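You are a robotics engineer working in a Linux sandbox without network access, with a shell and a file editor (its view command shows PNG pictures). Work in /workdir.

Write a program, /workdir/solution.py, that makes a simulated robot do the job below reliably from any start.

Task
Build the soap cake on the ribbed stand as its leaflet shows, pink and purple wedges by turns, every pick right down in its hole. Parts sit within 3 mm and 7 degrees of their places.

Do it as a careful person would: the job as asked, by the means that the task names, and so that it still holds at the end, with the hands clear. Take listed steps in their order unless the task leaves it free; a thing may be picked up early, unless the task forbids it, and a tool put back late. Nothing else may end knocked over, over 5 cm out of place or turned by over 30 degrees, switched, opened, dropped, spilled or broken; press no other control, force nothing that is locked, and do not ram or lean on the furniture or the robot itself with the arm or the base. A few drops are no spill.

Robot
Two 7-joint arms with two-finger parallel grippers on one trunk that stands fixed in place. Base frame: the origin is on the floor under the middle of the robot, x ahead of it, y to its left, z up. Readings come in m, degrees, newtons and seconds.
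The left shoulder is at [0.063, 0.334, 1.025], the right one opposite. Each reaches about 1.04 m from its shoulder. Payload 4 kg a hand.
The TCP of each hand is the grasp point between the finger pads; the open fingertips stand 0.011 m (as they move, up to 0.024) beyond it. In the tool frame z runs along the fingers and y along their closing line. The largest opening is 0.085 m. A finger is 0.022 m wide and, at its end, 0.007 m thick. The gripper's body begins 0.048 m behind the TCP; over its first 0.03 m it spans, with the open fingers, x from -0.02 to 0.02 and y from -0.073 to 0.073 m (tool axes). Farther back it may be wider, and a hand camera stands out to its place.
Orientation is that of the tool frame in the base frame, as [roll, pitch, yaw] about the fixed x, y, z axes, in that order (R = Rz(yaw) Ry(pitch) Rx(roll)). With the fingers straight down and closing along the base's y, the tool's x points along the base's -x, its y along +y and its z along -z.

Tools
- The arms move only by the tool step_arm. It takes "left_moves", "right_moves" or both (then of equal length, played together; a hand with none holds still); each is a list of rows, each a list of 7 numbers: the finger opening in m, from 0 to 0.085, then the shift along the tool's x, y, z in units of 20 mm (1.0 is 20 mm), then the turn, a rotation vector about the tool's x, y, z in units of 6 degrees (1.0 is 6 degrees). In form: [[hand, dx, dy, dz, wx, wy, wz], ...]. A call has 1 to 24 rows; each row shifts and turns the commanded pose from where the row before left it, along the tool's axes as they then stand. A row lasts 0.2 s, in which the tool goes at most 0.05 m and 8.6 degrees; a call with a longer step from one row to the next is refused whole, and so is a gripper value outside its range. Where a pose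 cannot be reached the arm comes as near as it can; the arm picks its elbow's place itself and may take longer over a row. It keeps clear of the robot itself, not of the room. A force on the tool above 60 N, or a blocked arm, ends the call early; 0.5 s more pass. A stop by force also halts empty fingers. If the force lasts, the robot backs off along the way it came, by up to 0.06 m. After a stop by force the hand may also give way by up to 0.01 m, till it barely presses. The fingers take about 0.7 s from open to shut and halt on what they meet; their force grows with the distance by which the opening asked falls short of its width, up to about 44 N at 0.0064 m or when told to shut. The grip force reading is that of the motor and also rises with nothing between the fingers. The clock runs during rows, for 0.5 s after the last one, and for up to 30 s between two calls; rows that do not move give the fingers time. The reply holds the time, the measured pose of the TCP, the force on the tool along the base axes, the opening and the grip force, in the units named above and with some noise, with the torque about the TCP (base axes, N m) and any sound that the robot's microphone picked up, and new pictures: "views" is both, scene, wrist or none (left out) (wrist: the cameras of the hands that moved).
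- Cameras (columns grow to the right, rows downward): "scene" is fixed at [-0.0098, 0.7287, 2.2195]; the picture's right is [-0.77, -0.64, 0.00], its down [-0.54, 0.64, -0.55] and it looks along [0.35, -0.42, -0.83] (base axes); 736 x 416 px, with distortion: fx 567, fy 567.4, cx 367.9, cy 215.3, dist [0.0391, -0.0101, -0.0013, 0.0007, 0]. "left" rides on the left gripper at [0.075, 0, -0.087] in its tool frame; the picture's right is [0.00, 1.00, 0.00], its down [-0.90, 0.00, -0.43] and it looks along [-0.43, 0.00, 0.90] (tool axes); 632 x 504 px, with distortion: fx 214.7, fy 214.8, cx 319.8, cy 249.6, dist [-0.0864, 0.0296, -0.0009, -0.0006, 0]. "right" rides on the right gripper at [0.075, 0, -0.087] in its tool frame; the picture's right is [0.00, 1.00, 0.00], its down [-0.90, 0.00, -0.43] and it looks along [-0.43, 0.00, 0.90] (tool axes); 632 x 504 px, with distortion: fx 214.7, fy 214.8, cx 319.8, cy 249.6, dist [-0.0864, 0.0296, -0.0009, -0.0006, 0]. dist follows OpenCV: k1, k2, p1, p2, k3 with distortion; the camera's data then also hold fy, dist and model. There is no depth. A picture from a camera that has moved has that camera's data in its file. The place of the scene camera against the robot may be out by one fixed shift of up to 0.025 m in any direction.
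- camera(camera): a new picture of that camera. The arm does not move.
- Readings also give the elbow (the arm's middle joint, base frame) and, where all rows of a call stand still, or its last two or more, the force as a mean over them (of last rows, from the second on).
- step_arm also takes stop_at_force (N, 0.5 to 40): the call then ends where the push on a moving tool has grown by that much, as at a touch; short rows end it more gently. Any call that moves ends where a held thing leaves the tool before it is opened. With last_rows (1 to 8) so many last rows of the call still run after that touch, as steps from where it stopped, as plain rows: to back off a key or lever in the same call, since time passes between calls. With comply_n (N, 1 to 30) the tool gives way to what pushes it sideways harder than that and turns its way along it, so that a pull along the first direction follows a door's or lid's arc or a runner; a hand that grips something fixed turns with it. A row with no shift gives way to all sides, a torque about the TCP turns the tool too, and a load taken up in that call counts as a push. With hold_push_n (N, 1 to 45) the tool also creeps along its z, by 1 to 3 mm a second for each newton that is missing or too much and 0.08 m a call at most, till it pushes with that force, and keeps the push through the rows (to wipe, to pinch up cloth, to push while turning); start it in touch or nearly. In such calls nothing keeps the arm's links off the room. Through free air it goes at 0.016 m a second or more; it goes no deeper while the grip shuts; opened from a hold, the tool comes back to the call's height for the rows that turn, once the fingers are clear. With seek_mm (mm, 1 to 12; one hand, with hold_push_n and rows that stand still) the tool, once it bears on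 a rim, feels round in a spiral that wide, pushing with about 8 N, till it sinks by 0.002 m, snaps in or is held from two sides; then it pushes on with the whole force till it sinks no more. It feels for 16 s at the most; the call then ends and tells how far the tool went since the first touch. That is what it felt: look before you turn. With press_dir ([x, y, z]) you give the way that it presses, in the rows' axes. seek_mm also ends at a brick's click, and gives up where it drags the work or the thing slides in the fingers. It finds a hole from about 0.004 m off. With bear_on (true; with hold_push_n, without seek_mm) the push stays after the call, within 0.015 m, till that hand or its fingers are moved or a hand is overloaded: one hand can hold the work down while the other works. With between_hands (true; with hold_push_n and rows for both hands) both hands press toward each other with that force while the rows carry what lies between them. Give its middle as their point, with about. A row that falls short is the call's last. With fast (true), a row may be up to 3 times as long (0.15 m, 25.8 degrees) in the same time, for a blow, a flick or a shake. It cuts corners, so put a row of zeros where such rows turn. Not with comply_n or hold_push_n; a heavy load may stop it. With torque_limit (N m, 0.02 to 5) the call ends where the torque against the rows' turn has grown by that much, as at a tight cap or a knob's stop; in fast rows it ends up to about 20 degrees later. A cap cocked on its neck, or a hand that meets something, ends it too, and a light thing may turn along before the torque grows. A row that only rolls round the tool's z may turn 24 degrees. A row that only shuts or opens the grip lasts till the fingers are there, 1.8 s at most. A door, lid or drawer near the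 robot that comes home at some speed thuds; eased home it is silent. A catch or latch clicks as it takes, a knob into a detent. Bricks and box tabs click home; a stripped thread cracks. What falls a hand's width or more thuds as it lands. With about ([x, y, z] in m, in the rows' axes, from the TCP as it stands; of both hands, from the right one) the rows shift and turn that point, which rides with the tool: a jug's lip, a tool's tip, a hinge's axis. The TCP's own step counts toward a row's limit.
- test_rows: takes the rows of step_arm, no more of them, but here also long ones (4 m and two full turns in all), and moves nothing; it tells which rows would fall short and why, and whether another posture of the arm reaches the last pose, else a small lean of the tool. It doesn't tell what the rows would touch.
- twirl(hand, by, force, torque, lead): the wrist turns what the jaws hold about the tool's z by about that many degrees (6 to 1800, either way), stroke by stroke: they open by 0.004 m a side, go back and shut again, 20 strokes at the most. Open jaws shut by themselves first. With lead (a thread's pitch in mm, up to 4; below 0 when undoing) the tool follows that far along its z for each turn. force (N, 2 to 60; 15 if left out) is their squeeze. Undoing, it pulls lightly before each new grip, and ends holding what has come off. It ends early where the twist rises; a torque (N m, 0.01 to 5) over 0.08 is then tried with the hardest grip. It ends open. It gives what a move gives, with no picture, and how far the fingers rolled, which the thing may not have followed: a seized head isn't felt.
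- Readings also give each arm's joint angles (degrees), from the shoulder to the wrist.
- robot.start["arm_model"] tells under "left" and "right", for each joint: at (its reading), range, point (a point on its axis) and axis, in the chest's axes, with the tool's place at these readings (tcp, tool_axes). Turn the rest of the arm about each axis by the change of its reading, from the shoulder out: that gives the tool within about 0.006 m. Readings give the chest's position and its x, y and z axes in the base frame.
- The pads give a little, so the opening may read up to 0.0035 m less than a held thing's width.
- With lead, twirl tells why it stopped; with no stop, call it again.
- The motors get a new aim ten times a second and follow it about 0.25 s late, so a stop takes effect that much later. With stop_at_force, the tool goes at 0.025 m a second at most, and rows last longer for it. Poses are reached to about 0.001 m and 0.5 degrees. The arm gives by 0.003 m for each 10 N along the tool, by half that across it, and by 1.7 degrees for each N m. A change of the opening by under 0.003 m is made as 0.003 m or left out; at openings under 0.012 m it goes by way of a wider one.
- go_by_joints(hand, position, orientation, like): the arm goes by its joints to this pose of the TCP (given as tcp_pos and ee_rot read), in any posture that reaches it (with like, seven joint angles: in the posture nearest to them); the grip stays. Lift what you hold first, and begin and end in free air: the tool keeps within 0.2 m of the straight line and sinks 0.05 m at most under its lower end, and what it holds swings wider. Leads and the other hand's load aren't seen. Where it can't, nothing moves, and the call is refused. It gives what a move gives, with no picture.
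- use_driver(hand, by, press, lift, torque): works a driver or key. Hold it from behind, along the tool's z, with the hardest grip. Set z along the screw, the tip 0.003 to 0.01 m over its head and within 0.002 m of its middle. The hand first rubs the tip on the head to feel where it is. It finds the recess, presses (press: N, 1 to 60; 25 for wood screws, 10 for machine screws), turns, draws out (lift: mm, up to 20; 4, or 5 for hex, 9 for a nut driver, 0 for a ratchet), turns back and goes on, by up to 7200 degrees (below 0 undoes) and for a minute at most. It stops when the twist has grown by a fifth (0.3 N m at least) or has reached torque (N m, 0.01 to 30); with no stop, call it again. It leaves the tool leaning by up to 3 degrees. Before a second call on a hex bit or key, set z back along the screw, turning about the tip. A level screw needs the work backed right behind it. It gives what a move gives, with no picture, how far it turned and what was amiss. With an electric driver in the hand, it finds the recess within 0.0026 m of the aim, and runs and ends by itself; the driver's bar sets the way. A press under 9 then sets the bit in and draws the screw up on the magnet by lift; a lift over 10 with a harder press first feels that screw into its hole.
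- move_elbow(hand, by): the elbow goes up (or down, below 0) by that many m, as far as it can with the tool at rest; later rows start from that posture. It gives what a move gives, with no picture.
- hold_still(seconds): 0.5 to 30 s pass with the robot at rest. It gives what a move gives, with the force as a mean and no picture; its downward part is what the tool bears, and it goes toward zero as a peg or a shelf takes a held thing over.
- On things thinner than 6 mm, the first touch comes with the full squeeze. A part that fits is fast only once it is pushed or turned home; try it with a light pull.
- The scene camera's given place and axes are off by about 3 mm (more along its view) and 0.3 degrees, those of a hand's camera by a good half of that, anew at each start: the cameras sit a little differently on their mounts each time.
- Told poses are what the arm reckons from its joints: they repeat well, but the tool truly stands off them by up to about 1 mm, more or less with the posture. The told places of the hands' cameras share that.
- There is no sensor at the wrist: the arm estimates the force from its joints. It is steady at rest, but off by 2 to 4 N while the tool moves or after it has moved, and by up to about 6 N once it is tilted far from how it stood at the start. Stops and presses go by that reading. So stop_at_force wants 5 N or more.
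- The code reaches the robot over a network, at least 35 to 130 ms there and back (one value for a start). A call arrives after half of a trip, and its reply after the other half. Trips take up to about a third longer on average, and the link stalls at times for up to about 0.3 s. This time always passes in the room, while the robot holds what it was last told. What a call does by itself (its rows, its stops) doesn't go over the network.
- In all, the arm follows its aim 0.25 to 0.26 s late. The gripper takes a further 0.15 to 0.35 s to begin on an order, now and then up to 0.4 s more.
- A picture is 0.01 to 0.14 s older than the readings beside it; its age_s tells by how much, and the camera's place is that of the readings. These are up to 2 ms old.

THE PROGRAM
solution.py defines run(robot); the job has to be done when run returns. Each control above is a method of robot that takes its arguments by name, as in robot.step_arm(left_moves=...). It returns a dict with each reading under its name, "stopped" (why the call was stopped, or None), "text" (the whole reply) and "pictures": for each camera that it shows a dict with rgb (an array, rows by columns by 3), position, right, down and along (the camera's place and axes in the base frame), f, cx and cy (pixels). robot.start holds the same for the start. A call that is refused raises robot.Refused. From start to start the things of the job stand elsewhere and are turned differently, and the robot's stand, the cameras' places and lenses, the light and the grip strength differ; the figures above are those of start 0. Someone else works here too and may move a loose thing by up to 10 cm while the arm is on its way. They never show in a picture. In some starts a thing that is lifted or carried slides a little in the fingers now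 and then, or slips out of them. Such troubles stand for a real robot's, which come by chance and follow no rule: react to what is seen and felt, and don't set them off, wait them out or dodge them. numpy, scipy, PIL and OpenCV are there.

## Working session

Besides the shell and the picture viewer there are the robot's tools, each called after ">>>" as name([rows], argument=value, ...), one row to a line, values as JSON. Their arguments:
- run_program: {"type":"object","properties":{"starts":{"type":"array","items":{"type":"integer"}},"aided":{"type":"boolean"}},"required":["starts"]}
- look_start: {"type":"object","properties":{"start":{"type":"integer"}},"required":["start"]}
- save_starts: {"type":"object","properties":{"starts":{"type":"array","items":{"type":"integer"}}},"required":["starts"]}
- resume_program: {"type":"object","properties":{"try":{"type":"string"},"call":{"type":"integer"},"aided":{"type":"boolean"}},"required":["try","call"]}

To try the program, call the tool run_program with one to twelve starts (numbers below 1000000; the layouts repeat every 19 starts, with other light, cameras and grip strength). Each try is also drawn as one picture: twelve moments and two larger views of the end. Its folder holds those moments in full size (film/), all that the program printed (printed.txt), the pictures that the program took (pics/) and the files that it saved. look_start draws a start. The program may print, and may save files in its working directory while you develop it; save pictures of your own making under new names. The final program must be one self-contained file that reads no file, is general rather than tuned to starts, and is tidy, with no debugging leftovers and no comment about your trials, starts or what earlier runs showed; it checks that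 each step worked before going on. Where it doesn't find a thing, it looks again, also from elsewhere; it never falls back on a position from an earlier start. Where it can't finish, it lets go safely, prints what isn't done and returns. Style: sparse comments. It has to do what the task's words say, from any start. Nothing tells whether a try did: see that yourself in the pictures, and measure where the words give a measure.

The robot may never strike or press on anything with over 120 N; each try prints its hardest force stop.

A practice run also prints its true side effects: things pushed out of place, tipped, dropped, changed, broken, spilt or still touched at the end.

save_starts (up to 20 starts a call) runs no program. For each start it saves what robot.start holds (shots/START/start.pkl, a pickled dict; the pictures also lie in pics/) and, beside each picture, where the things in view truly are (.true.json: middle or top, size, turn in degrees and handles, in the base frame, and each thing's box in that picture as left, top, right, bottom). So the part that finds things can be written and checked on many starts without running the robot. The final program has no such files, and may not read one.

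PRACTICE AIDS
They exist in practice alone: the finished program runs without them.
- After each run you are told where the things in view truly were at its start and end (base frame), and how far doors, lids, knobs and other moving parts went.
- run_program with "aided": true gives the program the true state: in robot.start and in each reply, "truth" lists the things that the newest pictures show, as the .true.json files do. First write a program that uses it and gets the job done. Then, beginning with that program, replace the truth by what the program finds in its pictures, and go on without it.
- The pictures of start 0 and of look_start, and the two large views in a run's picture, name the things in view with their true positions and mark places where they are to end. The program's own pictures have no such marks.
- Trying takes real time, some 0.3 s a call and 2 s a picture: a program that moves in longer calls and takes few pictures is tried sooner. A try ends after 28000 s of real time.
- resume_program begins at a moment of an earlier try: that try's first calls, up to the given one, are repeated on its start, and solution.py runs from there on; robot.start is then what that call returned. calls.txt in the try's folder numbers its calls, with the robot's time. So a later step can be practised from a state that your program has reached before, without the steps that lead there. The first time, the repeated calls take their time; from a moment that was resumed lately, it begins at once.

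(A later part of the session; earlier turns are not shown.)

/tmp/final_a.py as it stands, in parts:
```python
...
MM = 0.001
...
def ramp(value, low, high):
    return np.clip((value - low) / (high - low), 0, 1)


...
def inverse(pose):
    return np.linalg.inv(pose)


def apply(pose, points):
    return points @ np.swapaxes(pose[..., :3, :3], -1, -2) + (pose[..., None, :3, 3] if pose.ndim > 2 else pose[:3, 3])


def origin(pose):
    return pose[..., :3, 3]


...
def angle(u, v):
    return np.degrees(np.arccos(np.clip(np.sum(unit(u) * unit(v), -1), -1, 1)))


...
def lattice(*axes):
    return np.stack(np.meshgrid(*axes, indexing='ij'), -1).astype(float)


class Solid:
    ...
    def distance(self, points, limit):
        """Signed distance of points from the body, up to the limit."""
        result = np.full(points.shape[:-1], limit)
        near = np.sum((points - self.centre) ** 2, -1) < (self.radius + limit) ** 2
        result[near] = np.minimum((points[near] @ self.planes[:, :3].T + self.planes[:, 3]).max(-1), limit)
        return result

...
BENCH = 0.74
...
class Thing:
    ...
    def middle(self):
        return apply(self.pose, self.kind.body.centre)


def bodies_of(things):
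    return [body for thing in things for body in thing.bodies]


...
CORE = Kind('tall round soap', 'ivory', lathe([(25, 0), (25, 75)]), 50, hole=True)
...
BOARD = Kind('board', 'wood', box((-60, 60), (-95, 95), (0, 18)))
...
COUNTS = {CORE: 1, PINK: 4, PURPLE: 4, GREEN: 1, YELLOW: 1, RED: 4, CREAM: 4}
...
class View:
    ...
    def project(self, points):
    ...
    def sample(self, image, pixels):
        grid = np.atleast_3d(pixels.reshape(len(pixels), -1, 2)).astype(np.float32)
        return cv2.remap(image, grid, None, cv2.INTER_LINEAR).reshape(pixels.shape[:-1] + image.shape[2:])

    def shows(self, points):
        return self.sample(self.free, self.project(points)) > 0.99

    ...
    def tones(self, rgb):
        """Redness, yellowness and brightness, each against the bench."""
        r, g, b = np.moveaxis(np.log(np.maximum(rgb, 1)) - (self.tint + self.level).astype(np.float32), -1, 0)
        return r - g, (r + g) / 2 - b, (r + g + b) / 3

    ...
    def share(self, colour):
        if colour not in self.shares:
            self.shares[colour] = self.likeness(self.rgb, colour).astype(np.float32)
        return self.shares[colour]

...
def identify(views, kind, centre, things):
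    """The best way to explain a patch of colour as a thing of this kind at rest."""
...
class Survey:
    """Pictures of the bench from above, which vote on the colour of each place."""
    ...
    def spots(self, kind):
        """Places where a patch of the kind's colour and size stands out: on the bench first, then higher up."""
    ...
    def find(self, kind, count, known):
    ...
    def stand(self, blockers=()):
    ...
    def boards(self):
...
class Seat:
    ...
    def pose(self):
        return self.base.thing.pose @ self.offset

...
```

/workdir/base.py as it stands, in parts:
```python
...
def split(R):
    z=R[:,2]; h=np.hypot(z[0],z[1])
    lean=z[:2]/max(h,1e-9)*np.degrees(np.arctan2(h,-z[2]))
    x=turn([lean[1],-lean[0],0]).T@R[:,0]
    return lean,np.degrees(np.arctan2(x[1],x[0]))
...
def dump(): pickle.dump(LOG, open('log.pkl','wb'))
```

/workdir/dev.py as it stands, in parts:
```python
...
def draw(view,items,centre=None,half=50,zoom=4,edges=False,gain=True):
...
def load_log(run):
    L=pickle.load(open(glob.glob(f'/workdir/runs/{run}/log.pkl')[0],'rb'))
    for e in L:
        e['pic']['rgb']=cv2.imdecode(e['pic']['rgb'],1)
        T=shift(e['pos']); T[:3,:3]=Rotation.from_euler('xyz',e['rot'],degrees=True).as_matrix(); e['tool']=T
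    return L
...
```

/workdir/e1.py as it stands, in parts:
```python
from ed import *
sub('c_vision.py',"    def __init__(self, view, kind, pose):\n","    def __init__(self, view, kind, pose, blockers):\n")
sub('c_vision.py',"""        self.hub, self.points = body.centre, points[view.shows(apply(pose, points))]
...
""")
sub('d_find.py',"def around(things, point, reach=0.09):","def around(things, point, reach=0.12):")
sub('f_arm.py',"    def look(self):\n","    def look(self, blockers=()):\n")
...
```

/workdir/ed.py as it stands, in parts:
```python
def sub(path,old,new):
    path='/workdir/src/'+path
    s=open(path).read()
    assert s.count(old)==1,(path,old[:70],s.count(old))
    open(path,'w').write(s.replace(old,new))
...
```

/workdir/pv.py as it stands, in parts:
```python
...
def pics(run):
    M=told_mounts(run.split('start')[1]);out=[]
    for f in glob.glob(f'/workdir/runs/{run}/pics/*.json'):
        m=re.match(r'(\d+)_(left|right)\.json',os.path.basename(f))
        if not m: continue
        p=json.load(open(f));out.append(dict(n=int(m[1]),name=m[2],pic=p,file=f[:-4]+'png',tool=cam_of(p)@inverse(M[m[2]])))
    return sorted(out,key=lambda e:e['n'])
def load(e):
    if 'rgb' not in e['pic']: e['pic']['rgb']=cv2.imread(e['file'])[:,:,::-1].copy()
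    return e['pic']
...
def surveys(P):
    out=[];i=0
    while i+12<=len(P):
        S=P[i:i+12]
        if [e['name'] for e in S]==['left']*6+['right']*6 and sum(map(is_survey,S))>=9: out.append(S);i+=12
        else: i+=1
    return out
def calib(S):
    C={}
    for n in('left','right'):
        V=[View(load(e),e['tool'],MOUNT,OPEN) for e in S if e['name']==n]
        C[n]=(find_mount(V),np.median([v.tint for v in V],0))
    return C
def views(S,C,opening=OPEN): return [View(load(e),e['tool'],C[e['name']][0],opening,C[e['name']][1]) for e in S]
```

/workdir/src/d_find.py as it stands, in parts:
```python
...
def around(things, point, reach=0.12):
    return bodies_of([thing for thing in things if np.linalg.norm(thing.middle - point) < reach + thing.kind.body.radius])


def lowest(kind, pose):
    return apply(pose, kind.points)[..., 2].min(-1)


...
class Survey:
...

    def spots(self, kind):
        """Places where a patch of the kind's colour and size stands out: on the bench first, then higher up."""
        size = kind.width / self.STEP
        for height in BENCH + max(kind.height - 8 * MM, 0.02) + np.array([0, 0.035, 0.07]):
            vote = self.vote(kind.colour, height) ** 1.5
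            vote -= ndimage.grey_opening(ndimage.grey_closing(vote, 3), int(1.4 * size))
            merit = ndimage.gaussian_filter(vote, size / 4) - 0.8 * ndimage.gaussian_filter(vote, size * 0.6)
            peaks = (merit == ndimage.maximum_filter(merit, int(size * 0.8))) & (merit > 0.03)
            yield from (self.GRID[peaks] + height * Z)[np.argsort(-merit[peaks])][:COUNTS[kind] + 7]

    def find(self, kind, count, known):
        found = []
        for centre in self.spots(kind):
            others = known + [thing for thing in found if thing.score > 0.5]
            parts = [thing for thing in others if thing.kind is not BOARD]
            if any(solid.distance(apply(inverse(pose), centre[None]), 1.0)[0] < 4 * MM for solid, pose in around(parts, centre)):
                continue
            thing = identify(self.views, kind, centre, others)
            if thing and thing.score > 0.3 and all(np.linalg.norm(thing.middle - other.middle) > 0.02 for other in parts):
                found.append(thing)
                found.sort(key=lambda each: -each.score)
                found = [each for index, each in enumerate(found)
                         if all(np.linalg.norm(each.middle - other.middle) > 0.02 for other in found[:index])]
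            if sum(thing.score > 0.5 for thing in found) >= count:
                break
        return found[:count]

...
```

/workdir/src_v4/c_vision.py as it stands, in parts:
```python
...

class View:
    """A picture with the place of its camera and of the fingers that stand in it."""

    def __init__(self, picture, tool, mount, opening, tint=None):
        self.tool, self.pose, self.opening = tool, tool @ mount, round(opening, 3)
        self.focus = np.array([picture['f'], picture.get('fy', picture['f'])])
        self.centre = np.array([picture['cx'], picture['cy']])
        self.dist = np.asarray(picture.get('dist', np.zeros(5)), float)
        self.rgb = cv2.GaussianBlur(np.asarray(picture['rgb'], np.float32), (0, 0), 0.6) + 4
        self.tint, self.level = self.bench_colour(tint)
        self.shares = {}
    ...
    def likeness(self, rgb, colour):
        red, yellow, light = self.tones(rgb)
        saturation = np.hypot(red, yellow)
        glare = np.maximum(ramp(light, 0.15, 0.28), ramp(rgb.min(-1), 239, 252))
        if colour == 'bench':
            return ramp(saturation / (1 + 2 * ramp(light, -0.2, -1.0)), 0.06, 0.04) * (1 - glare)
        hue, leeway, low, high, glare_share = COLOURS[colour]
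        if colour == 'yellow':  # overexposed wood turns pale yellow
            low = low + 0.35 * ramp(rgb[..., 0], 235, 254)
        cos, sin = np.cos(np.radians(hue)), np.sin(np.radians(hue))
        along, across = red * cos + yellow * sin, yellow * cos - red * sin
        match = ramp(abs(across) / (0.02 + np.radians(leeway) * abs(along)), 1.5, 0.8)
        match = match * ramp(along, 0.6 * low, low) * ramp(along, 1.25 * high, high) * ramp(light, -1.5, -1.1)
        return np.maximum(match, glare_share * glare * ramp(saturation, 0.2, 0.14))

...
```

View /workdir/v/ends.png

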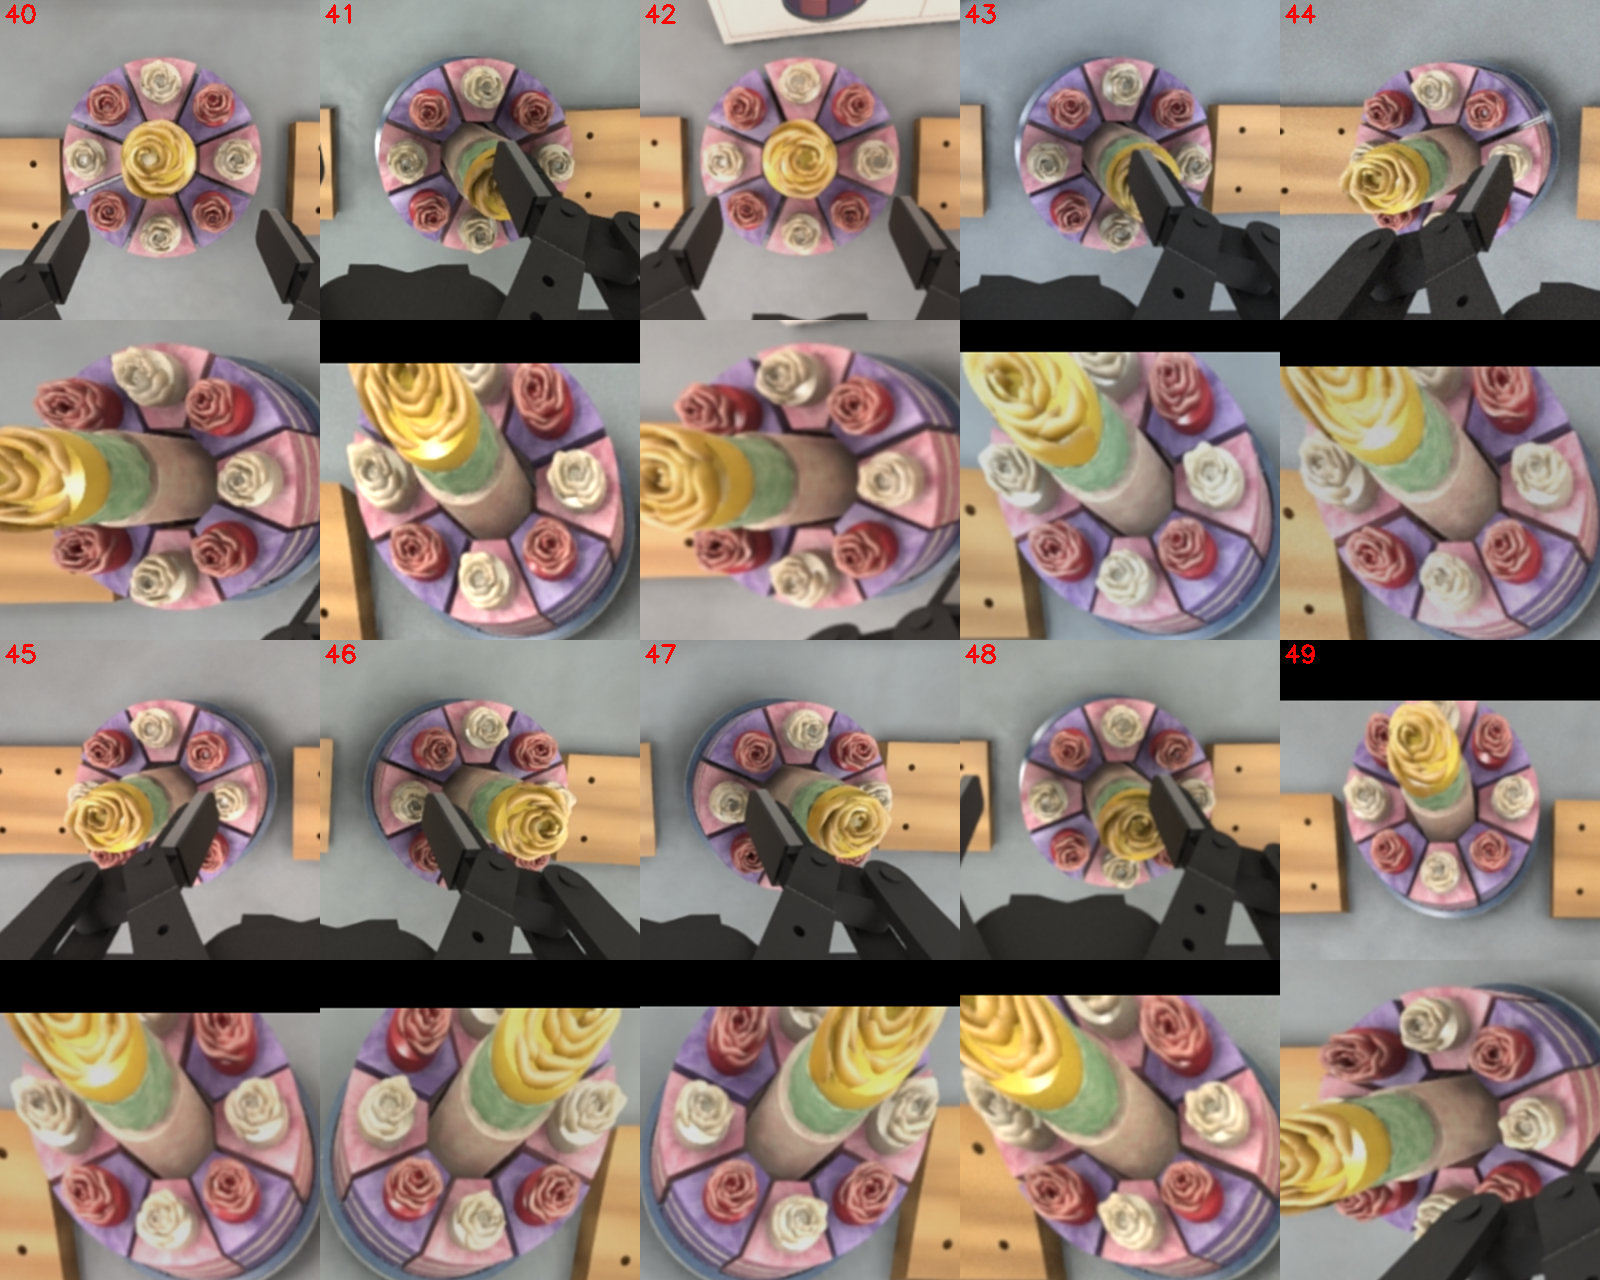

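```bash
cd /workdir && cat > t24.py <<'E'
from pv import *
run=sys.argv[1]
SS=surveys(pics(run));C=calib(SS[0])
ims=[]
for S in SS:
    V=views(S,C);sv=Survey(V);st=sv.stand();known=[st]+sv.boards()
    out=[]
    for i,c in enumerate(sv.spots(CORE)):
        if i>5: break
        t=identify(V,CORE,c,known)
        out.append(f'{(c[:2]*1000).round()} {t.score:.2f}/{angle(t.pose[:3,2],Z):.0f}' if t else 'None')
    print(S[0]['n'],' | '.join(out))
    f=sv.find(CORE,1,known);print('   find',[(t.middle.round(3),round(t.score,2)) for t in f])
E
export OMP_NUM_THREADS=1 OPENBLAS_NUM_THREADS=1; python t24.py 016_start42; python - <<'E'
import json
for t in json.load(open('/workdir/shots/42/pics/000_scene.true.json')):
    if 'tall' in str(t): print(t)
E
```

```text
6 [577. -80.] 0.83/0 | [586. 496.] 0.24/90 | [ 709. -629.] 0.01/180 | [838. 481.] 0.01/180 | [886. -29.] 0.21/90 | [ 892. -377.] 0.02/180
   find [(array([ 0.577, -0.08 ,  0.777]), np.float64(0.83))]
504 [ 706. -635.] 0.03/180 | [832. 478.] 0.02/180 | [805. -86.] 0.04/180 | [ 871. -194.] 0.02/180 | [742. -26.] 0.04/180 | [871. -32.] 0.07/180
   find []
562 [ 793. -638.] 0.17/90 | [805. -83.] 0.04/180 | [577. -83.] 0.73/0 | [ 877. -197.] 0.02/180 | [592. 628.] 0.23/90 | [859. -44.] 0.03/180
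   find [(array([ 0.577, -0.08 ,  0.777]), np.float64(0.73))]
665 [ 709. -632.] 0.06/90 | [802. -86.] 0.04/180 | [832. 478.] 0.02/180 | [880. -29.] 0.21/90 | [ 880. -227.] 0.02/180 | [ 742. -143.] 0.02/180
   find []
789 [829. 481.] 0.11/90 | [805. -86.] 0.05/180 | [877. -29.] 0.21/90 | [742. -26.] 0.03/180 | [ 877. -221.] 0.02/180 | [ 745. -143.] 0.04/180
   find []
819 [802. -86.] 0.04/180 | [ 706. -629.] 0.04/180 | [742. -26.] 0.01/180 | [835. 475.] 0.02/180 | [ 880. -221.] 0.02/180 | [ 742. -143.] 0.02/180
   find []
848 [580. -80.] 0.90/0 | [742. -26.] 0.01/180 | [ 745. -143.] 0.03/180 | [805. -86.] 0.03/180 | [859. -29.] 0.03/180 | [829. 487.] 0.03/180
   find [(array([ 0.577, -0.08 ,  0.777]), np.float64(0.9))]
993 [802. -86.] 0.04/180 | [ 709. -626.] 0.01/180 | [832. 478.] 0.02/180 | [883. -29.] 0.22/90 | [742. -26.] 0.03/180 | [ 880. -224.] 0.02/180
   find []
```

```bash
cd /workdir && cat > t25.py <<'E'
from pv import *
run=sys.argv[1];c=np.array([float(a) for a in sys.argv[2].split(',')])
SS=surveys(pics(run));C=calib(SS[0])
rows=[]
for S in [SS[int(i)] for i in sys.argv[3:]]:
    V=views(S,C);sv=Survey(V)
    vote=sv.vote('ivory',BENCH+0.067)
    i,j=np.unravel_index(np.linalg.norm(sv.GRID[...,:2]-c[:2],axis=-1).argmin(),vote.shape)
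    v=cv2.resize((vote[i-25:i+25,j-25:j+25][::-1,::-1]*255).astype(np.uint8),(200,200),interpolation=cv2.INTER_NEAREST)
    r1=[np.dstack([v]*3)];r2=[r1[0]*0]
    for w in sorted(V,key=lambda v:angle(v.eye-c,Z))[:5]:
        r1.append(draw(w,[],c,50,2))
        w2=copy.copy(w);w2.rgb=np.dstack([w.share('ivory')*255*(0.4+0.6*w.free)]*3);r2.append(draw(w2,[],c,50,2,gain=False))
        px=w.project(c+np.array([[.012,0,0],[-.012,0,0],[0,.012,0],[0,-.012,0]]));rgb=w.sample(w.rgb,px).mean(0);r,y,l=w.tones(rgb)
        print(S[0]['n'],rgb.round(),f'hue {np.degrees(np.arctan2(y,r)):.0f} sat {np.hypot(r,y):.3f} light {l:.2f} level {np.exp(w.level):.0f}',w.tint.round(3))
    rows+=[np.hstack(r1),np.hstack(r2)]
cv2.imwrite('v/a.png',np.vstack(rows))
E
export OMP_NUM_THREADS=1 OPENBLAS_NUM_THREADS=1; python t25.py 016_start42 0.577,-0.08,0.815 0 3 4
```

```text
6 [259. 259. 254.] hue -149 sat 0.035 light 0.27 level 196 [ 0.026 -0.003 -0.024]
6 [247. 254. 252.] hue 60 sat 0.019 light 0.25 level 194 [-0.024  0.01   0.014]
6 [259. 257. 249.] hue -179 sat 0.023 light 0.33 level 184 [ 0.026 -0.003 -0.024]
6 [54. 50. 47.] hue 50 sat 0.090 light -1.15 level 158 [ 0.026 -0.003 -0.024]
6 [138. 131. 120.] hue 56 sat 0.163 light -0.28 level 171 [-0.024  0.01   0.014]
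665 [259. 254. 246.] hue 143 sat 0.012 light 0.18 level 212 [ 0.026 -0.003 -0.024]
665 [259. 259. 259.] hue 31 sat 0.040 light 0.13 level 227 [-0.024  0.01   0.014]
665 [57. 52. 49.] hue 48 sat 0.101 light -1.15 level 167 [ 0.026 -0.003 -0.024]
665 [259. 253. 245.] hue 142 sat 0.011 light 0.19 level 208 [ 0.026 -0.003 -0.024]
665 [79. 75. 69.] hue 57 sat 0.153 light -0.69 level 148 [-0.024  0.01   0.014]
789 [259. 257. 249.] hue -179 sat 0.023 light 0.16 level 217 [ 0.026 -0.003 -0.024]
789 [231. 236. 235.] hue 59 sat 0.017 light 0.23 level 186 [-0.024  0.01   0.014]
789 [255. 246. 238.] hue 65 sat 0.015 light 0.19 level 203 [ 0.026 -0.003 -0.024]
789 [56. 50. 47.] hue 48 sat 0.115 light -1.15 level 161 [ 0.026 -0.003 -0.024]
789 [91. 87. 81.] hue 55 sat 0.134 light -0.66 level 167 [-0.024  0.01   0.014]
```

View /workdir/v/a.png

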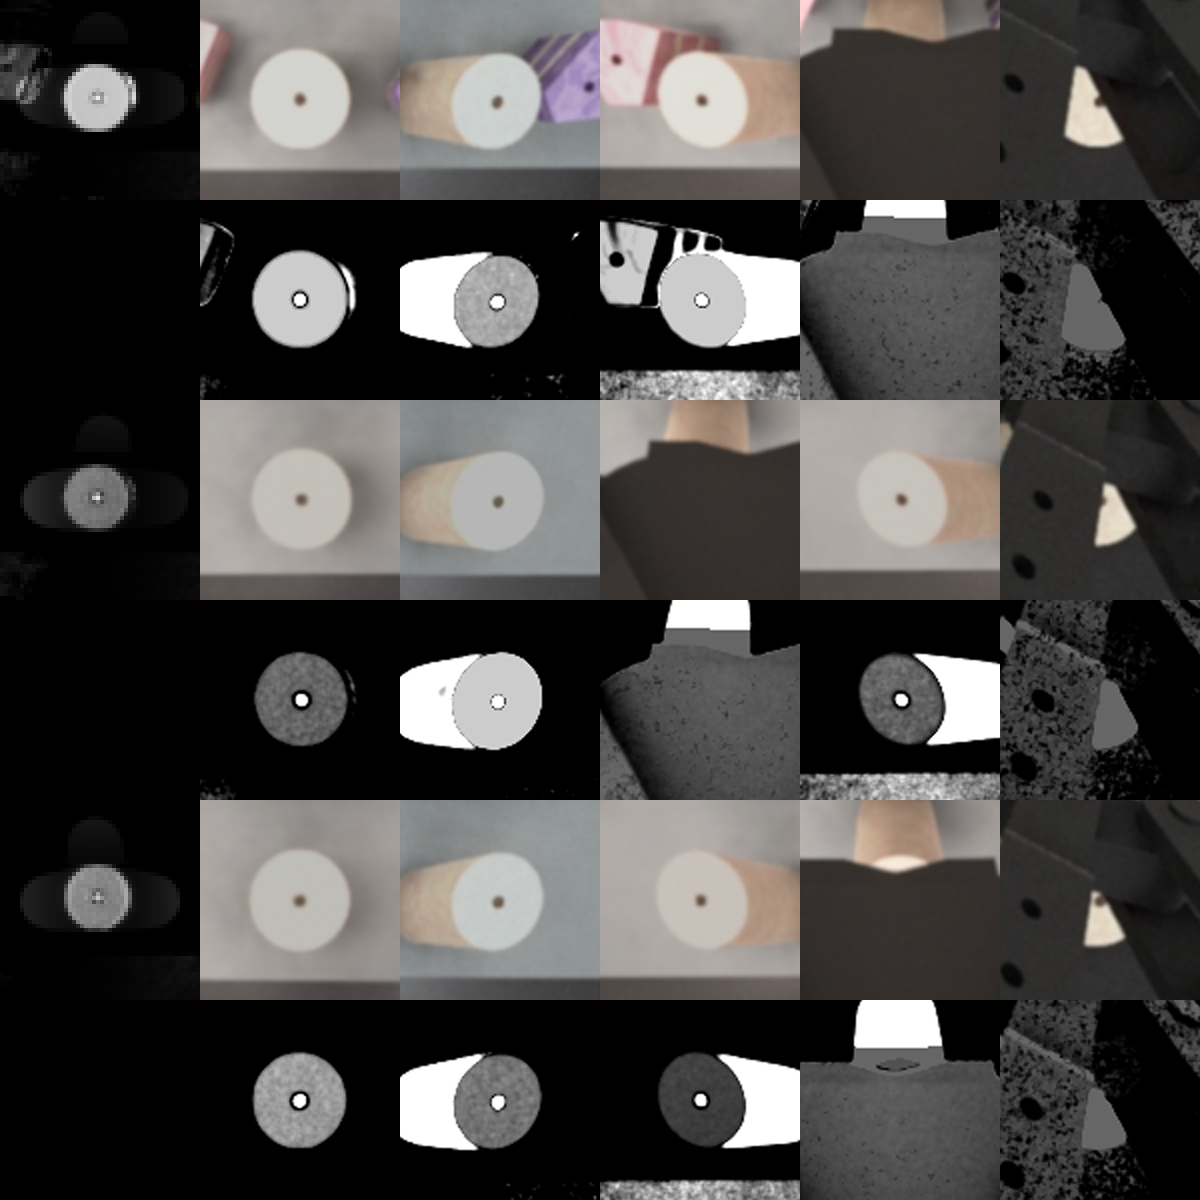

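```bash
cd /workdir && cat > t26.py <<'E'
from pv import *
# t26.py RUN n_from n_to : wrist pictures in that range
run=sys.argv[1];a,b=int(sys.argv[2]),int(sys.argv[3]);ims=[]
for e in pics(run):
    if a<=e['n']<=b:
        im=cv2.imread(e['file'])[120:440,160:480].copy()
        cv2.putText(im,f"{e['n']} {e['name'][0]} {(origin(e['tool'])*1000).round().astype(int)} {angle(e['tool'][:3,2],-Z):.0f}",(2,14),0,0.5,(0,255,255),1);ims.append(im)
ims+=[0*ims[0]]*(-len(ims)%5)
cv2.imwrite('v/a.png',np.vstack([np.hstack(ims[i:i+5]) for i in range(0,len(ims),5)]))
E
python t26.py 016_start42 485 503; cp v/a.png v/b.png; python t26.py 016_start42 528 561
```

```text
(no output)
```

View /workdir/v/b.png

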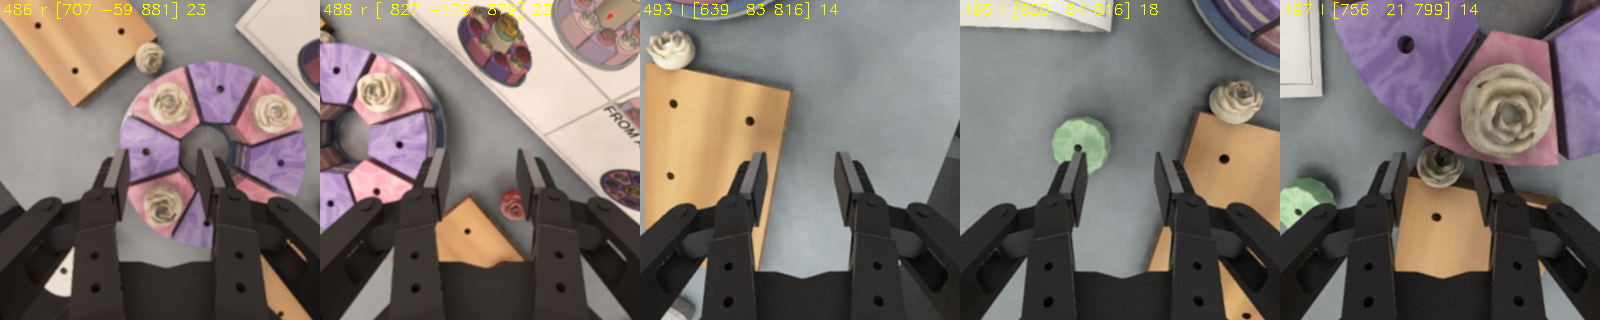

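View /workdir/v/a.png

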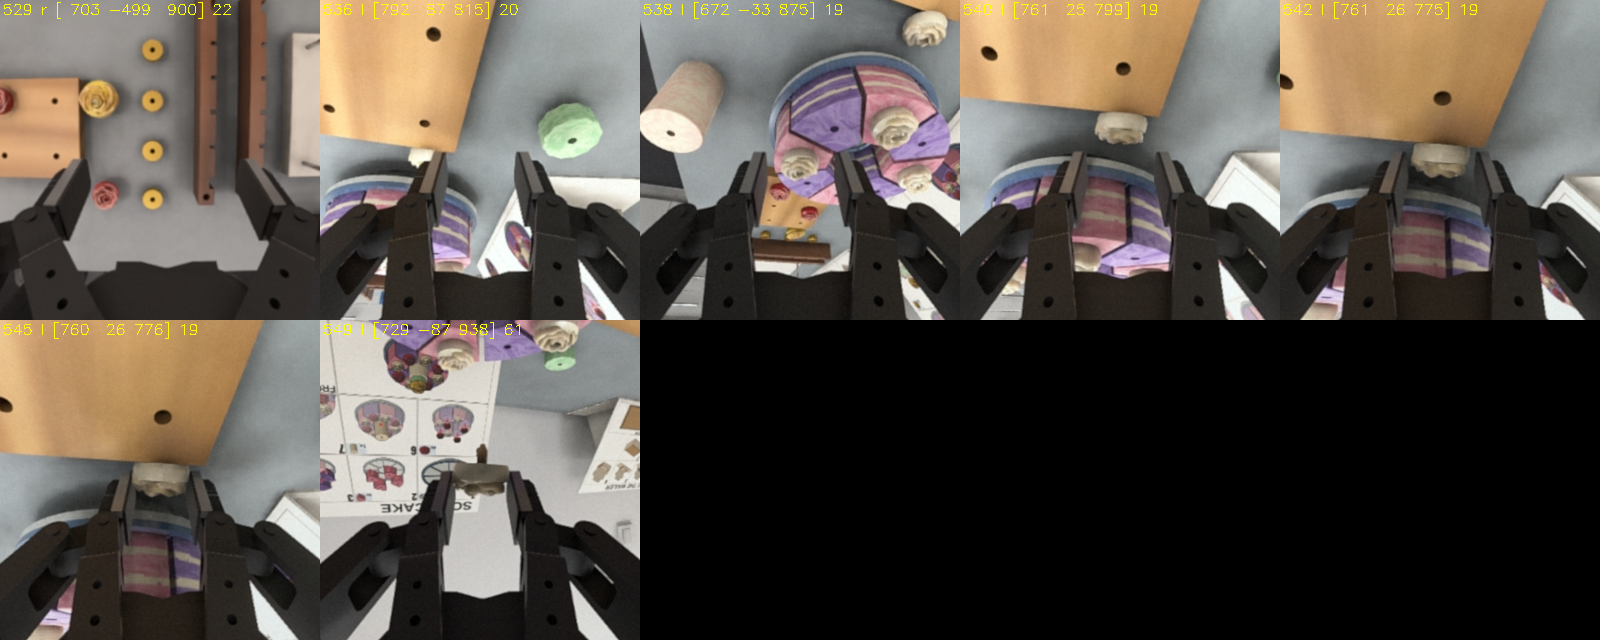

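```bash
cd /workdir && cat t3.py t20.py; cat data.py; ls runs
```

```text
from dev import *
from multiprocessing import Pool
def one(s):
    cv2.setNumThreads(1)
    t=time.time();V=views_of(s);S=Survey(V);st=S.stand();known=[st];T=truth(s);txt=f'{s} z{st.pose[2,3]*1000:.0f}'
    err=[];B=S.boards();known+=B
    for k,n in COUNTS.items():
        F=S.find(k,n,known);known+=F;txt+=f' |{k.colour[:3]}'
        for f in F:
            tl=angle(f.pose[:3,2],Z);txt+=f' {f.score*100:.0f}'+(f'/{tl:.0f}' if tl>2 else '')
            C=[t_ for t_ in T if t_['name'].split()[0]==k.name.split()[0] ]
            if C:
                c=apply(f.pose,np.array([0,0,0.003]) if k.stem else k.body.centre)
                b=min(C,key=lambda t_:np.linalg.norm(c-t_['centre']));e=(c-b['centre'])/MM
                dy=0 if k.spins else wrap(bearing(f.pose[:3,0])-b['yaw'])
                if np.linalg.norm(e)>3.5 or abs(tl-b['tilt'])>6 or abs(dy)>3: txt+=f'(!{e.round(0)} t{b["tilt"]} dy{dy:.0f})'
                else: err.append((k.colour,b['tilt'],*e,dy,*(f.pose[:3,:3].T@e)))
        if len(F)<n: txt+=' MISSING'
    txt+=f' |B {[round(float(b.score),2) for b in B]} {time.time()-t:.0f}s'
    return txt,[(k.kind.name,k.pose,k.score) for k in known],err
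if __name__=='__main__':
    ss=[int(a) for a in sys.argv[1:]] or range(19)
    with Pool(2) as p: R=p.map(one,ss,1)
    for r in R: print(r[0])
    if len(sys.argv)==1: pickle.dump([r[1] for r in R],open('v/found.pkl','wb'))
    E=[e for r in R for e in r[2]]
    for c in('pink','purple','cream','red'):
        for lean in (0,1):
            a=np.array([e[2:] for e in E if e[0]==c and (e[1]>5)==lean])
            if len(a): print(c,lean,len(a),a.mean(0).round(2),a.std(0).round(2))
from dev import *
from multiprocessing import Pool
import re
def one(d):
    cv2.setNumThreads(1);L=load_log(d);out=[]
    for l in open(f'runs/{d}/log.txt'):
        m=re.match(r'\[(\d+)\] TAKE (\w+ \w+ ?\w*) (left|right) at \[\s*(\S+)\s+(\S+)\s+([-\d.]+)',l)
        if not m or m[2] not in KINDS or not KINDS[m[2]].stem: continue
        k=KINDS[m[2]];E=[e for e in L if e['n']>int(m[1])][:2];c=np.array([float(x) for x in m.groups()[3:]])*MM
        C=[t for e in E for t in e['truth'] or [] if k.name.split()[0] in t['name'] and 'soap' in t['name'] and np.linalg.norm(c-t['centre'])<0.012]
        if not C or E[1]['tag']!='take': continue
        T=[Thing(KINDS[n],p) for n,p in E[1]['things']];t=min([x for x in T if x.kind is k],key=lambda x:np.linalg.norm(x.middle-c));O=[x for x in T if x is not t]
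        V=[view_of(e) for e in E];o=identify(V,k,t.middle,O)
        out.append((d,m[1],k.name,C[0]['tilt'],o and round(angle(o.pose[:3,2],Z)),o and round(o.score,2)))
    return out
if __name__=='__main__':
    D=[d[5:] for r in sys.argv[1:] for d in sorted(glob.glob(f'runs/{r}*'))]
    with Pool(2) as p: R=sum(p.map(one,D,1),[])
    print(len(R),np.percentile([r[5] or 0 for r in R],[0,3,10,50]))
    for r in R:
        if r[4] is None or abs(r[3]-r[4])>8 or r[5]<0.45 or r[3]>50: print(r)
import pickle,glob,numpy as np
def survey(s):
    f=glob.glob(f'runs/00[78]_start{s}/log.pkl')[0]
    return pickle.load(open(f,'rb'))
def truth(s):
    out={}
    for e in survey(s):
        for t in e['truth'] or []:
            key=(t['name'],tuple(np.round(t['centre'],2)))
            out[key]=t
    return list(out.values())
002_start1
003_start0
004_start0
005_start0
006_start0
007_start1
007_start10
007_start2
007_start3
007_start4
007_start5
007_start6
007_start7
007_start8
007_start9
008_start0
008_start11
008_start12
008_start13
008_start14
008_start15
008_start16
008_start17
008_start18
009_start2
010_start0
011_start1
011_start11
011_start13
011_start17
011_start2
011_start4
012_start1
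012_start13
012_start17
012_start2
012_start3
012_start5
013_start1
013_start11
013_start4
013_start6
013_start7
013_start9
014_start27
014_start29
014_start31
014_start33
014_start34
014_start35
014_start37
014_start38
014_start4
015_start20
015_start21
015_start23
015_start26
015_start29
015_start36
016_start40
016_start41
016_start42
016_start43
016_start44
016_start45
016_start46
016_start47
016_start48
016_start49
```

```bash
cd /workdir && cat > t27.py <<'E'
from pv import *
from multiprocessing import Pool
# t27.py TAG : first surveys of all runs, and the core in all surveys
def one(d):
    cv2.setNumThreads(1)
    if os.path.exists(f'runs/{d}/log.pkl'):
        L=load_log(d);idx=[i for i,e in enumerate(L) if e['tag']=='survey' and (i==0 or L[i-1]['tag']!='survey')]
        SS=[L[i:i+12] for i in idx];SS=[S for S in SS if len(S)==12 and all(e['tag']=='survey' for e in S)]
        C=calib(SS[0])
    else:
        SS=surveys(pics(d));C=calib(SS[0])
    out={};t=time.time()
    sv=Survey(views(SS[0],C));known=[sv.stand()]+sv.boards()
    for k,n in COUNTS.items():
        F=sv.find(k,n,known);known+=F;out[k.name]=[(f.middle,angle(f.pose[:3,2],Z),f.score) for f in F]
    out['time']=time.time()-t;out['later']=[]
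    for S in SS[1:-1]:
        sv=Survey(views(S,C));F=sv.find(CORE,1,[sv.stand()]+sv.boards());out['later'].append(round(F[0].score,2) if F else 0)
    return d,out
if __name__=='__main__':
    D=[d[5:] for r in ('012','014','015','016') for d in sorted(glob.glob(f'runs/{r}*'))]+sys.argv[2:]
    with Pool(2) as p: R=dict(p.map(one,D,1))
    pickle.dump(R,open(f'v/reg_{sys.argv[1]}.pkl','wb'))
    for k,n in COUNTS.items():
        s=[f[2] for o in R.values() for f in o[k.name]]
        print(k.name,np.percentile(s,[0,5,25,50]).round(2),'missing',[d for d,o in R.items() if len(o[k.name])<n])
    print('later core',{d:o['later'] for d,o in R.items() if o['later'] and min(o['later'])<0.5})
    print('time',np.mean([o['time'] for o in R.values()]))
E
export OMP_NUM_THREADS=1 OPENBLAS_NUM_THREADS=1; time python t27.py old
```

```text
tall round soap [0.61 0.63 0.8  0.83] missing []
pink wedge [0.57 0.69 0.78 0.84] missing []
purple wedge [0.48 0.58 0.71 0.77] missing []
fluted green soap [0.68 0.7  0.83 0.87] missing []
big yellow peony [0.48 0.51 0.57 0.64] missing []
red peony [0.61 0.73 0.81 0.85] missing []
cream peony [0.64 0.67 0.76 0.82] missing []
later core {'014_start38': [np.float64(0.95), np.float64(0.95), 0], '014_start4': [np.float64(0.96), np.float64(0.89), 0], '015_start23': [np.float64(0.99), np.float64(0.99), 0], '016_start42': [0, np.float64(0.73), 0, 0, 0, np.float64(0.9)]}
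time 19.017123576133482
real	6m37.078s
user	11m43.164s
sys	0m11.627s
```

```bash
cd /workdir && python - <<'E'
from ed import *
sub('c_vision.py', """        glare = np.maximum(ramp(light, 0.15, 0.28), ramp(rgb.min(-1), 239, 252))
""", """        headroom = (WHITE - rgb.mean(-1)) / max(WHITE - np.exp(self.level), 15)
        glare = np.maximum(ramp(light, 0.15, 0.28), ramp(headroom, 0.45, 0.2))
""")
sub('c_vision.py', """

class View:""", """WHITE = 259


class View:""")
sub('d_find.py', '''    def spots(self, kind):
        """Places where a patch of the kind's colour and size stands out: on the bench first, then higher up."""
''', '''    def spots(self, kind, known):
        """Places outside the known things where a patch of the kind's colour and size stands out: on the bench first, then higher up."""
''')
sub('d_find.py', """            yield from (self.GRID[peaks] + height * Z)[np.argsort(-merit[peaks])][:COUNTS[kind] + 7]
""", """            centres = (self.GRID[peaks] + height * Z)[np.argsort(-merit[peaks])]
            yield from centres[outside(centres, known)][:COUNTS[kind] + 7]
""")
sub('d_find.py', """        for centre in self.spots(kind):
""", """        for centre in self.spots(kind, known):
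""")
sub('d_find.py', """            if any(solid.distance(apply(inverse(pose), centre[None]), 1.0)[0] < 4 * MM for solid, pose in around(parts, centre)):
                continue
""", """            if not outside(centre[None], parts)[0]:
                continue
""")
sub('d_find.py', """def lowest(kind, pose):
""", """def outside(points, things):
    clear = np.ones(len(points), bool)
    for solid, pose in bodies_of([thing for thing in things if thing.kind is not BOARD]):
        clear &= solid.distance(apply(inverse(pose), points), 5 * MM) > 4 * MM
    return clear


def lowest(kind, pose):
""")
sub('d_find.py', '''"""Places outside the known things where a patch of the kind's colour and size stands out: on the bench first, then higher up."""''',
 '''"""Unclaimed places where a patch of the kind's colour and size stands out: on the bench first, then higher up."""''')
E
sed -n 1,14p src/c_vision.py
export OMP_NUM_THREADS=1 OPENBLAS_NUM_THREADS=1; time python t27.py new; python - <<'E'
import pickle,numpy as np
a,b=[pickle.load(open(f'/workdir/v/reg_{t}.pkl','rb')) for t in('old','new')]
for d in a:
    for k in a[d]:
        if k in('time','later'): continue
        for m,t,s in a[d][k]:
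            m2,t2,s2=min(b[d][k],key=lambda f:np.linalg.norm(f[0]-m))
            if np.linalg.norm(m2-m)>0.001 or abs(t-t2)>3 or abs(s-s2)>0.07: print(d,k,m.round(3),((m2-m)*1000).round(1),round(t),round(t2),round(s,2),round(s2,2))
E
```

```text
# ---------------------------------------------------------------- pictures

# Against the bench's tint: hue and its leeway (degrees), least and most saturation, how far glare counts.
COLOURS = {'pink': (17, 10, 0.12, 0.65, 0.7), 'purple': (-42, 22, 0.10, 0.6, 0.4), 'cream': (62, 12, 0.09, 0.34, 0.8),
           'red': (28, 8, 0.42, 3.0, 0.0), 'ivory': (52, 12, 0.09, 0.36, 0.8), 'green': (133, 25, 0.09, 0.5, 0.6),
           'yellow': (78, 7, 0.42, 4.0, 0.0), 'blue': (237, 20, 0.10, 0.6, 0.0), 'wood': (66, 11, 0.36, 0.8, 0.0),
           'tan': (60, 14, 0.33, 1.0, 0.0), 'card': (66, 12, 0.2, 0.8, 0.0)}
WHITE = 259


class View:
    """A picture with the place of its camera and of the fingers that stand in it."""
tall round soap [0.61 0.63 0.8  0.83] missing []
pink wedge [0.57 0.69 0.78 0.84] missing []
purple wedge [0.48 0.58 0.71 0.77] missing []
fluted green soap [0.7  0.74 0.83 0.88] missing []
big yellow peony [0.48 0.51 0.57 0.64] missing []
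red peony [0.61 0.73 0.81 0.85] missing []
cream peony [0.64 0.67 0.76 0.82] missing []
later core {'014_start38': [np.float64(0.95), np.float64(0.96), 0], '014_start4': [np.float64(0.96), np.float64(0.89), 0], '015_start23': [np.float64(0.99), np.float64(0.99), 0], '016_start42': [0, np.float64(0.77), np.float64(0.87), np.float64(0.85), np.float64(0.87), np.float64(0.9)]}
time 17.367578291123912
015_start36 cream peony [0.66  0.455 0.757] [-0.2 -0.  -0. ] 41 41 0.73 0.88
016_start44 fluted green soap [0.707 0.171 0.767] [ 0.  0. -0.] 0 0 0.68 0.84
real	5m53.893s
user	10m31.421s
sys	0m10.283s
```

```bash
cd /workdir && export OMP_NUM_THREADS=1 OPENBLAS_NUM_THREADS=1; python t25.py 016_start42 0.577,-0.08,0.815 1 2; python - <<'E'
import sys; sys.argv=['x']
from pv import *
SS=surveys(pics('016_start42'));C=calib(SS[0]);V=views(SS[1],C);sv=Survey(V)
print([e['n'] for e in SS[1]])
known=[sv.stand()]+sv.boards()
print([(c[:3]*1000).round() for c in sv.spots(CORE,known)])
t=identify(V,CORE,np.array([.577,-.08,.8]),known);print(t.score,t.middle)
E
```

```text
504 [241. 233. 225.] hue 67 sat 0.016 light 0.18 level 195 [ 0.026 -0.003 -0.024]
504 [247. 253. 251.] hue 64 sat 0.019 light 0.22 level 200 [-0.024  0.01   0.014]
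504 [59. 53. 50.] hue 49 sat 0.110 light -1.16 level 171 [ 0.026 -0.003 -0.024]
504 [252. 243. 235.] hue 67 sat 0.016 light 0.19 level 201 [ 0.026 -0.003 -0.024]
504 [91. 89. 83.] hue 60 sat 0.117 light -0.59 level 159 [-0.024  0.01   0.014]
562 [259. 259. 251.] hue -171 sat 0.029 light 0.17 level 216 [ 0.026 -0.003 -0.024]
562 [52. 47. 44.] hue 48 sat 0.117 light -1.25 level 165 [ 0.026 -0.003 -0.024]
562 [255. 259. 259.] hue 33 sat 0.023 light 0.22 level 207 [-0.024  0.01   0.014]
562 [259. 250. 242.] hue 68 sat 0.015 light 0.20 level 205 [ 0.026 -0.003 -0.024]
562 [41. 40. 39.] hue 47 sat 0.077 light -1.48 level 177 [-0.024  0.01   0.014]
[504, 506, 508, 510, 512, 515, 519, 521, 523, 525, 527, 529]
[array([ 706., -635.,  807.]), array([832., 478., 807.]), array([805., -86., 807.]), array([ 871., -194.,  807.]), array([742., -26., 807.]), array([871., -32., 807.]), array([856., 517., 807.]), array([685., -86., 807.]), array([ 712., -611.,  842.]), array([832., 505., 842.]), array([742., -23., 842.]), array([820., 481., 842.]), array([586., 484., 842.]), array([625., 358., 842.]), array([ 760., -605.,  842.]), array([754., 469., 842.]), array([808., 493., 877.]), array([688., 484., 877.]), array([622., 439., 877.]), array([ 733., -584.,  877.]), array([583., 484., 877.]), array([586., 550., 877.]), array([721., 334., 877.]), array([817., -71., 877.])]
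0.7428579097496645 [ 0.5769 -0.0796  0.7773]
```

View /workdir/v/a.png

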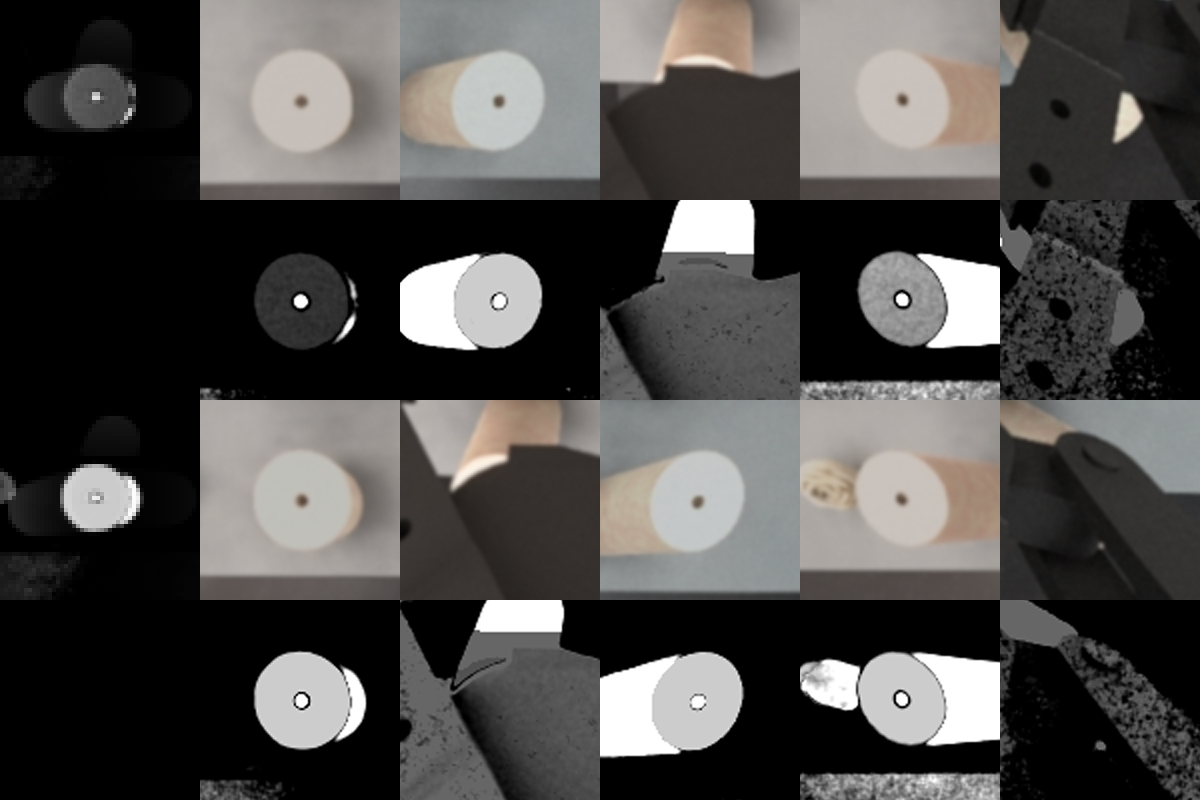

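```bash
cd /workdir && cat > t28.py <<'E'
from pv import *
from multiprocessing import Pool
def one(d):
    cv2.setNumThreads(1)
    if os.path.exists(f'runs/{d}/log.pkl'): S=load_log(d)[:12]
    else: S=surveys(pics(d))[0]
    V=views(S,calib(S));sv=Survey(V);st=sv.stand();core=sv.find(CORE,1,[st])[0]
    pts=lattice(np.arange(0.53,0.9,0.004),np.arange(-0.4,0.4,0.004),[BENCH]).reshape(-1,3)
    top=apply(core.pose,np.array([[.012,0,.075],[-.012,0,.075],[0,.012,.075],[0,-.012,.075]]))
    B=[];T=[];W=[]
    for v in V:
        r,y,l=v.tones(v.sample(v.rgb,v.project(pts)));ok=v.shows(pts)&(np.hypot(r,y)<0.04)
        w=np.log(np.percentile(v.rgb.mean(-1),99.9))-v.level;W.append(w)
        B.append(np.percentile(l[ok],90))
        if v.shows(top).all() and angle(v.eye-top[0],Z)<50:
            r,y,l=v.tones(v.sample(v.rgb,v.project(top)).mean(0));T.append(f'{l:.2f}/{w:.2f}/{np.hypot(r,y):.2f}')
    return f'{d} bench90 {np.median(B):.2f} {max(B):.2f} white {min(W):.2f} {np.median(W):.2f} top '+' '.join(T[:3])
if __name__=='__main__':
    D=[d[5:] for r in ('014','015','016') for d in sorted(glob.glob(f'runs/{r}*'))]
    with Pool(2) as p: print('\n'.join(p.map(one,D,1)))
E
export OMP_NUM_THREADS=1 OPENBLAS_NUM_THREADS=1; python t28.py
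```

```text
014_start27 bench90 0.29 0.40 white 0.30 0.41 top 0.27/0.32/0.10 0.41/0.41/0.01 0.33/0.33/0.01
014_start29 bench90 0.26 0.41 white 0.34 0.49 top 0.35/0.37/0.04 0.34/0.36/0.09 0.32/0.34/0.03
014_start31 bench90 0.12 0.31 white 0.28 0.41 top 0.38/0.39/0.06 0.28/0.28/0.04 0.34/0.35/0.07
014_start33 bench90 0.11 0.49 white 0.24 0.51 top 0.24/0.25/0.05 0.23/0.24/0.05 0.34/0.38/0.07
014_start34 bench90 0.28 0.40 white 0.28 0.44 top 0.26/0.41/0.19 0.27/0.28/0.02
014_start35 bench90 0.15 0.39 white 0.43 0.50 top 0.44/0.50/0.09 0.27/0.50/0.23 0.41/0.45/0.14
014_start37 bench90 0.11 0.36 white 0.27 0.49 top 0.27/0.27/0.04 0.26/0.29/0.09 0.30/0.31/0.05
014_start38 bench90 0.12 0.38 white 0.26 0.45 top 0.27/0.27/0.06 0.26/0.26/0.06 0.27/0.27/0.07
014_start4 bench90 0.34 0.39 white 0.37 0.41 top 0.42/0.43/0.03 0.44/0.45/0.09 0.40/0.41/0.02
015_start20 bench90 0.27 0.42 white 0.37 0.44 top 0.32/0.42/0.19 0.42/0.42/0.03 0.45/0.45/0.05
015_start21 bench90 0.18 0.38 white 0.33 0.45 top 0.39/0.40/0.06 0.34/0.35/0.06 0.34/0.35/0.04
015_start23 bench90 0.10 0.42 white 0.37 0.53 top 0.52/0.55/0.16 0.45/0.48/0.21 0.54/0.56/0.16
015_start26 bench90 0.10 0.35 white 0.34 0.47 top 0.26/0.36/0.21 0.39/0.40/0.06
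015_start29 bench90 0.26 0.42 white 0.34 0.49 top 0.34/0.37/0.04 0.34/0.36/0.09 0.32/0.34/0.03
015_start36 bench90 0.28 0.38 white 0.22 0.45 top 0.21/0.22/0.00 0.33/0.33/0.00 0.34/0.35/0.01
016_start40 bench90 0.25 0.37 white 0.24 0.32 top 0.33/0.33/0.02 0.32/0.32/0.01 0.31/0.31/0.01
016_start41 bench90 0.31 0.45 white 0.47 0.58 top 0.14/0.54/0.25 0.56/0.60/0.19
016_start42 bench90 0.26 0.42 white 0.16 0.38 top 0.26/0.28/0.02 0.33/0.34/0.02 0.27/0.28/0.04
016_start43 bench90 0.10 0.24 white 0.29 0.48 top 0.29/0.29/0.10 0.30/0.35/0.19 0.37/0.39/0.08
016_start44 bench90 0.14 0.37 white 0.23 0.44 top 0.27/0.29/0.04
016_start45 bench90 0.27 0.40 white 0.23 0.40 top 0.29/0.39/0.18 0.31/0.31/0.03
016_start46 bench90 0.07 0.29 white 0.25 0.43 top 0.22/0.26/0.08 0.36/0.39/0.09 0.25/0.25/0.04
016_start47 bench90 0.23 0.41 white 0.34 0.44 top 0.32/0.39/0.17 0.41/0.41/0.10 0.38/0.38/0.07
016_start48 bench90 0.24 0.46 white 0.49 0.56 top 0.51/0.56/0.17 0.40/0.57/0.22 0.45/0.49/0.19
016_start49 bench90 0.28 0.42 white 0.29 0.44 top 0.39/0.41/0.05 0.44/0.46/0.09 0.29/0.29/0.02
```

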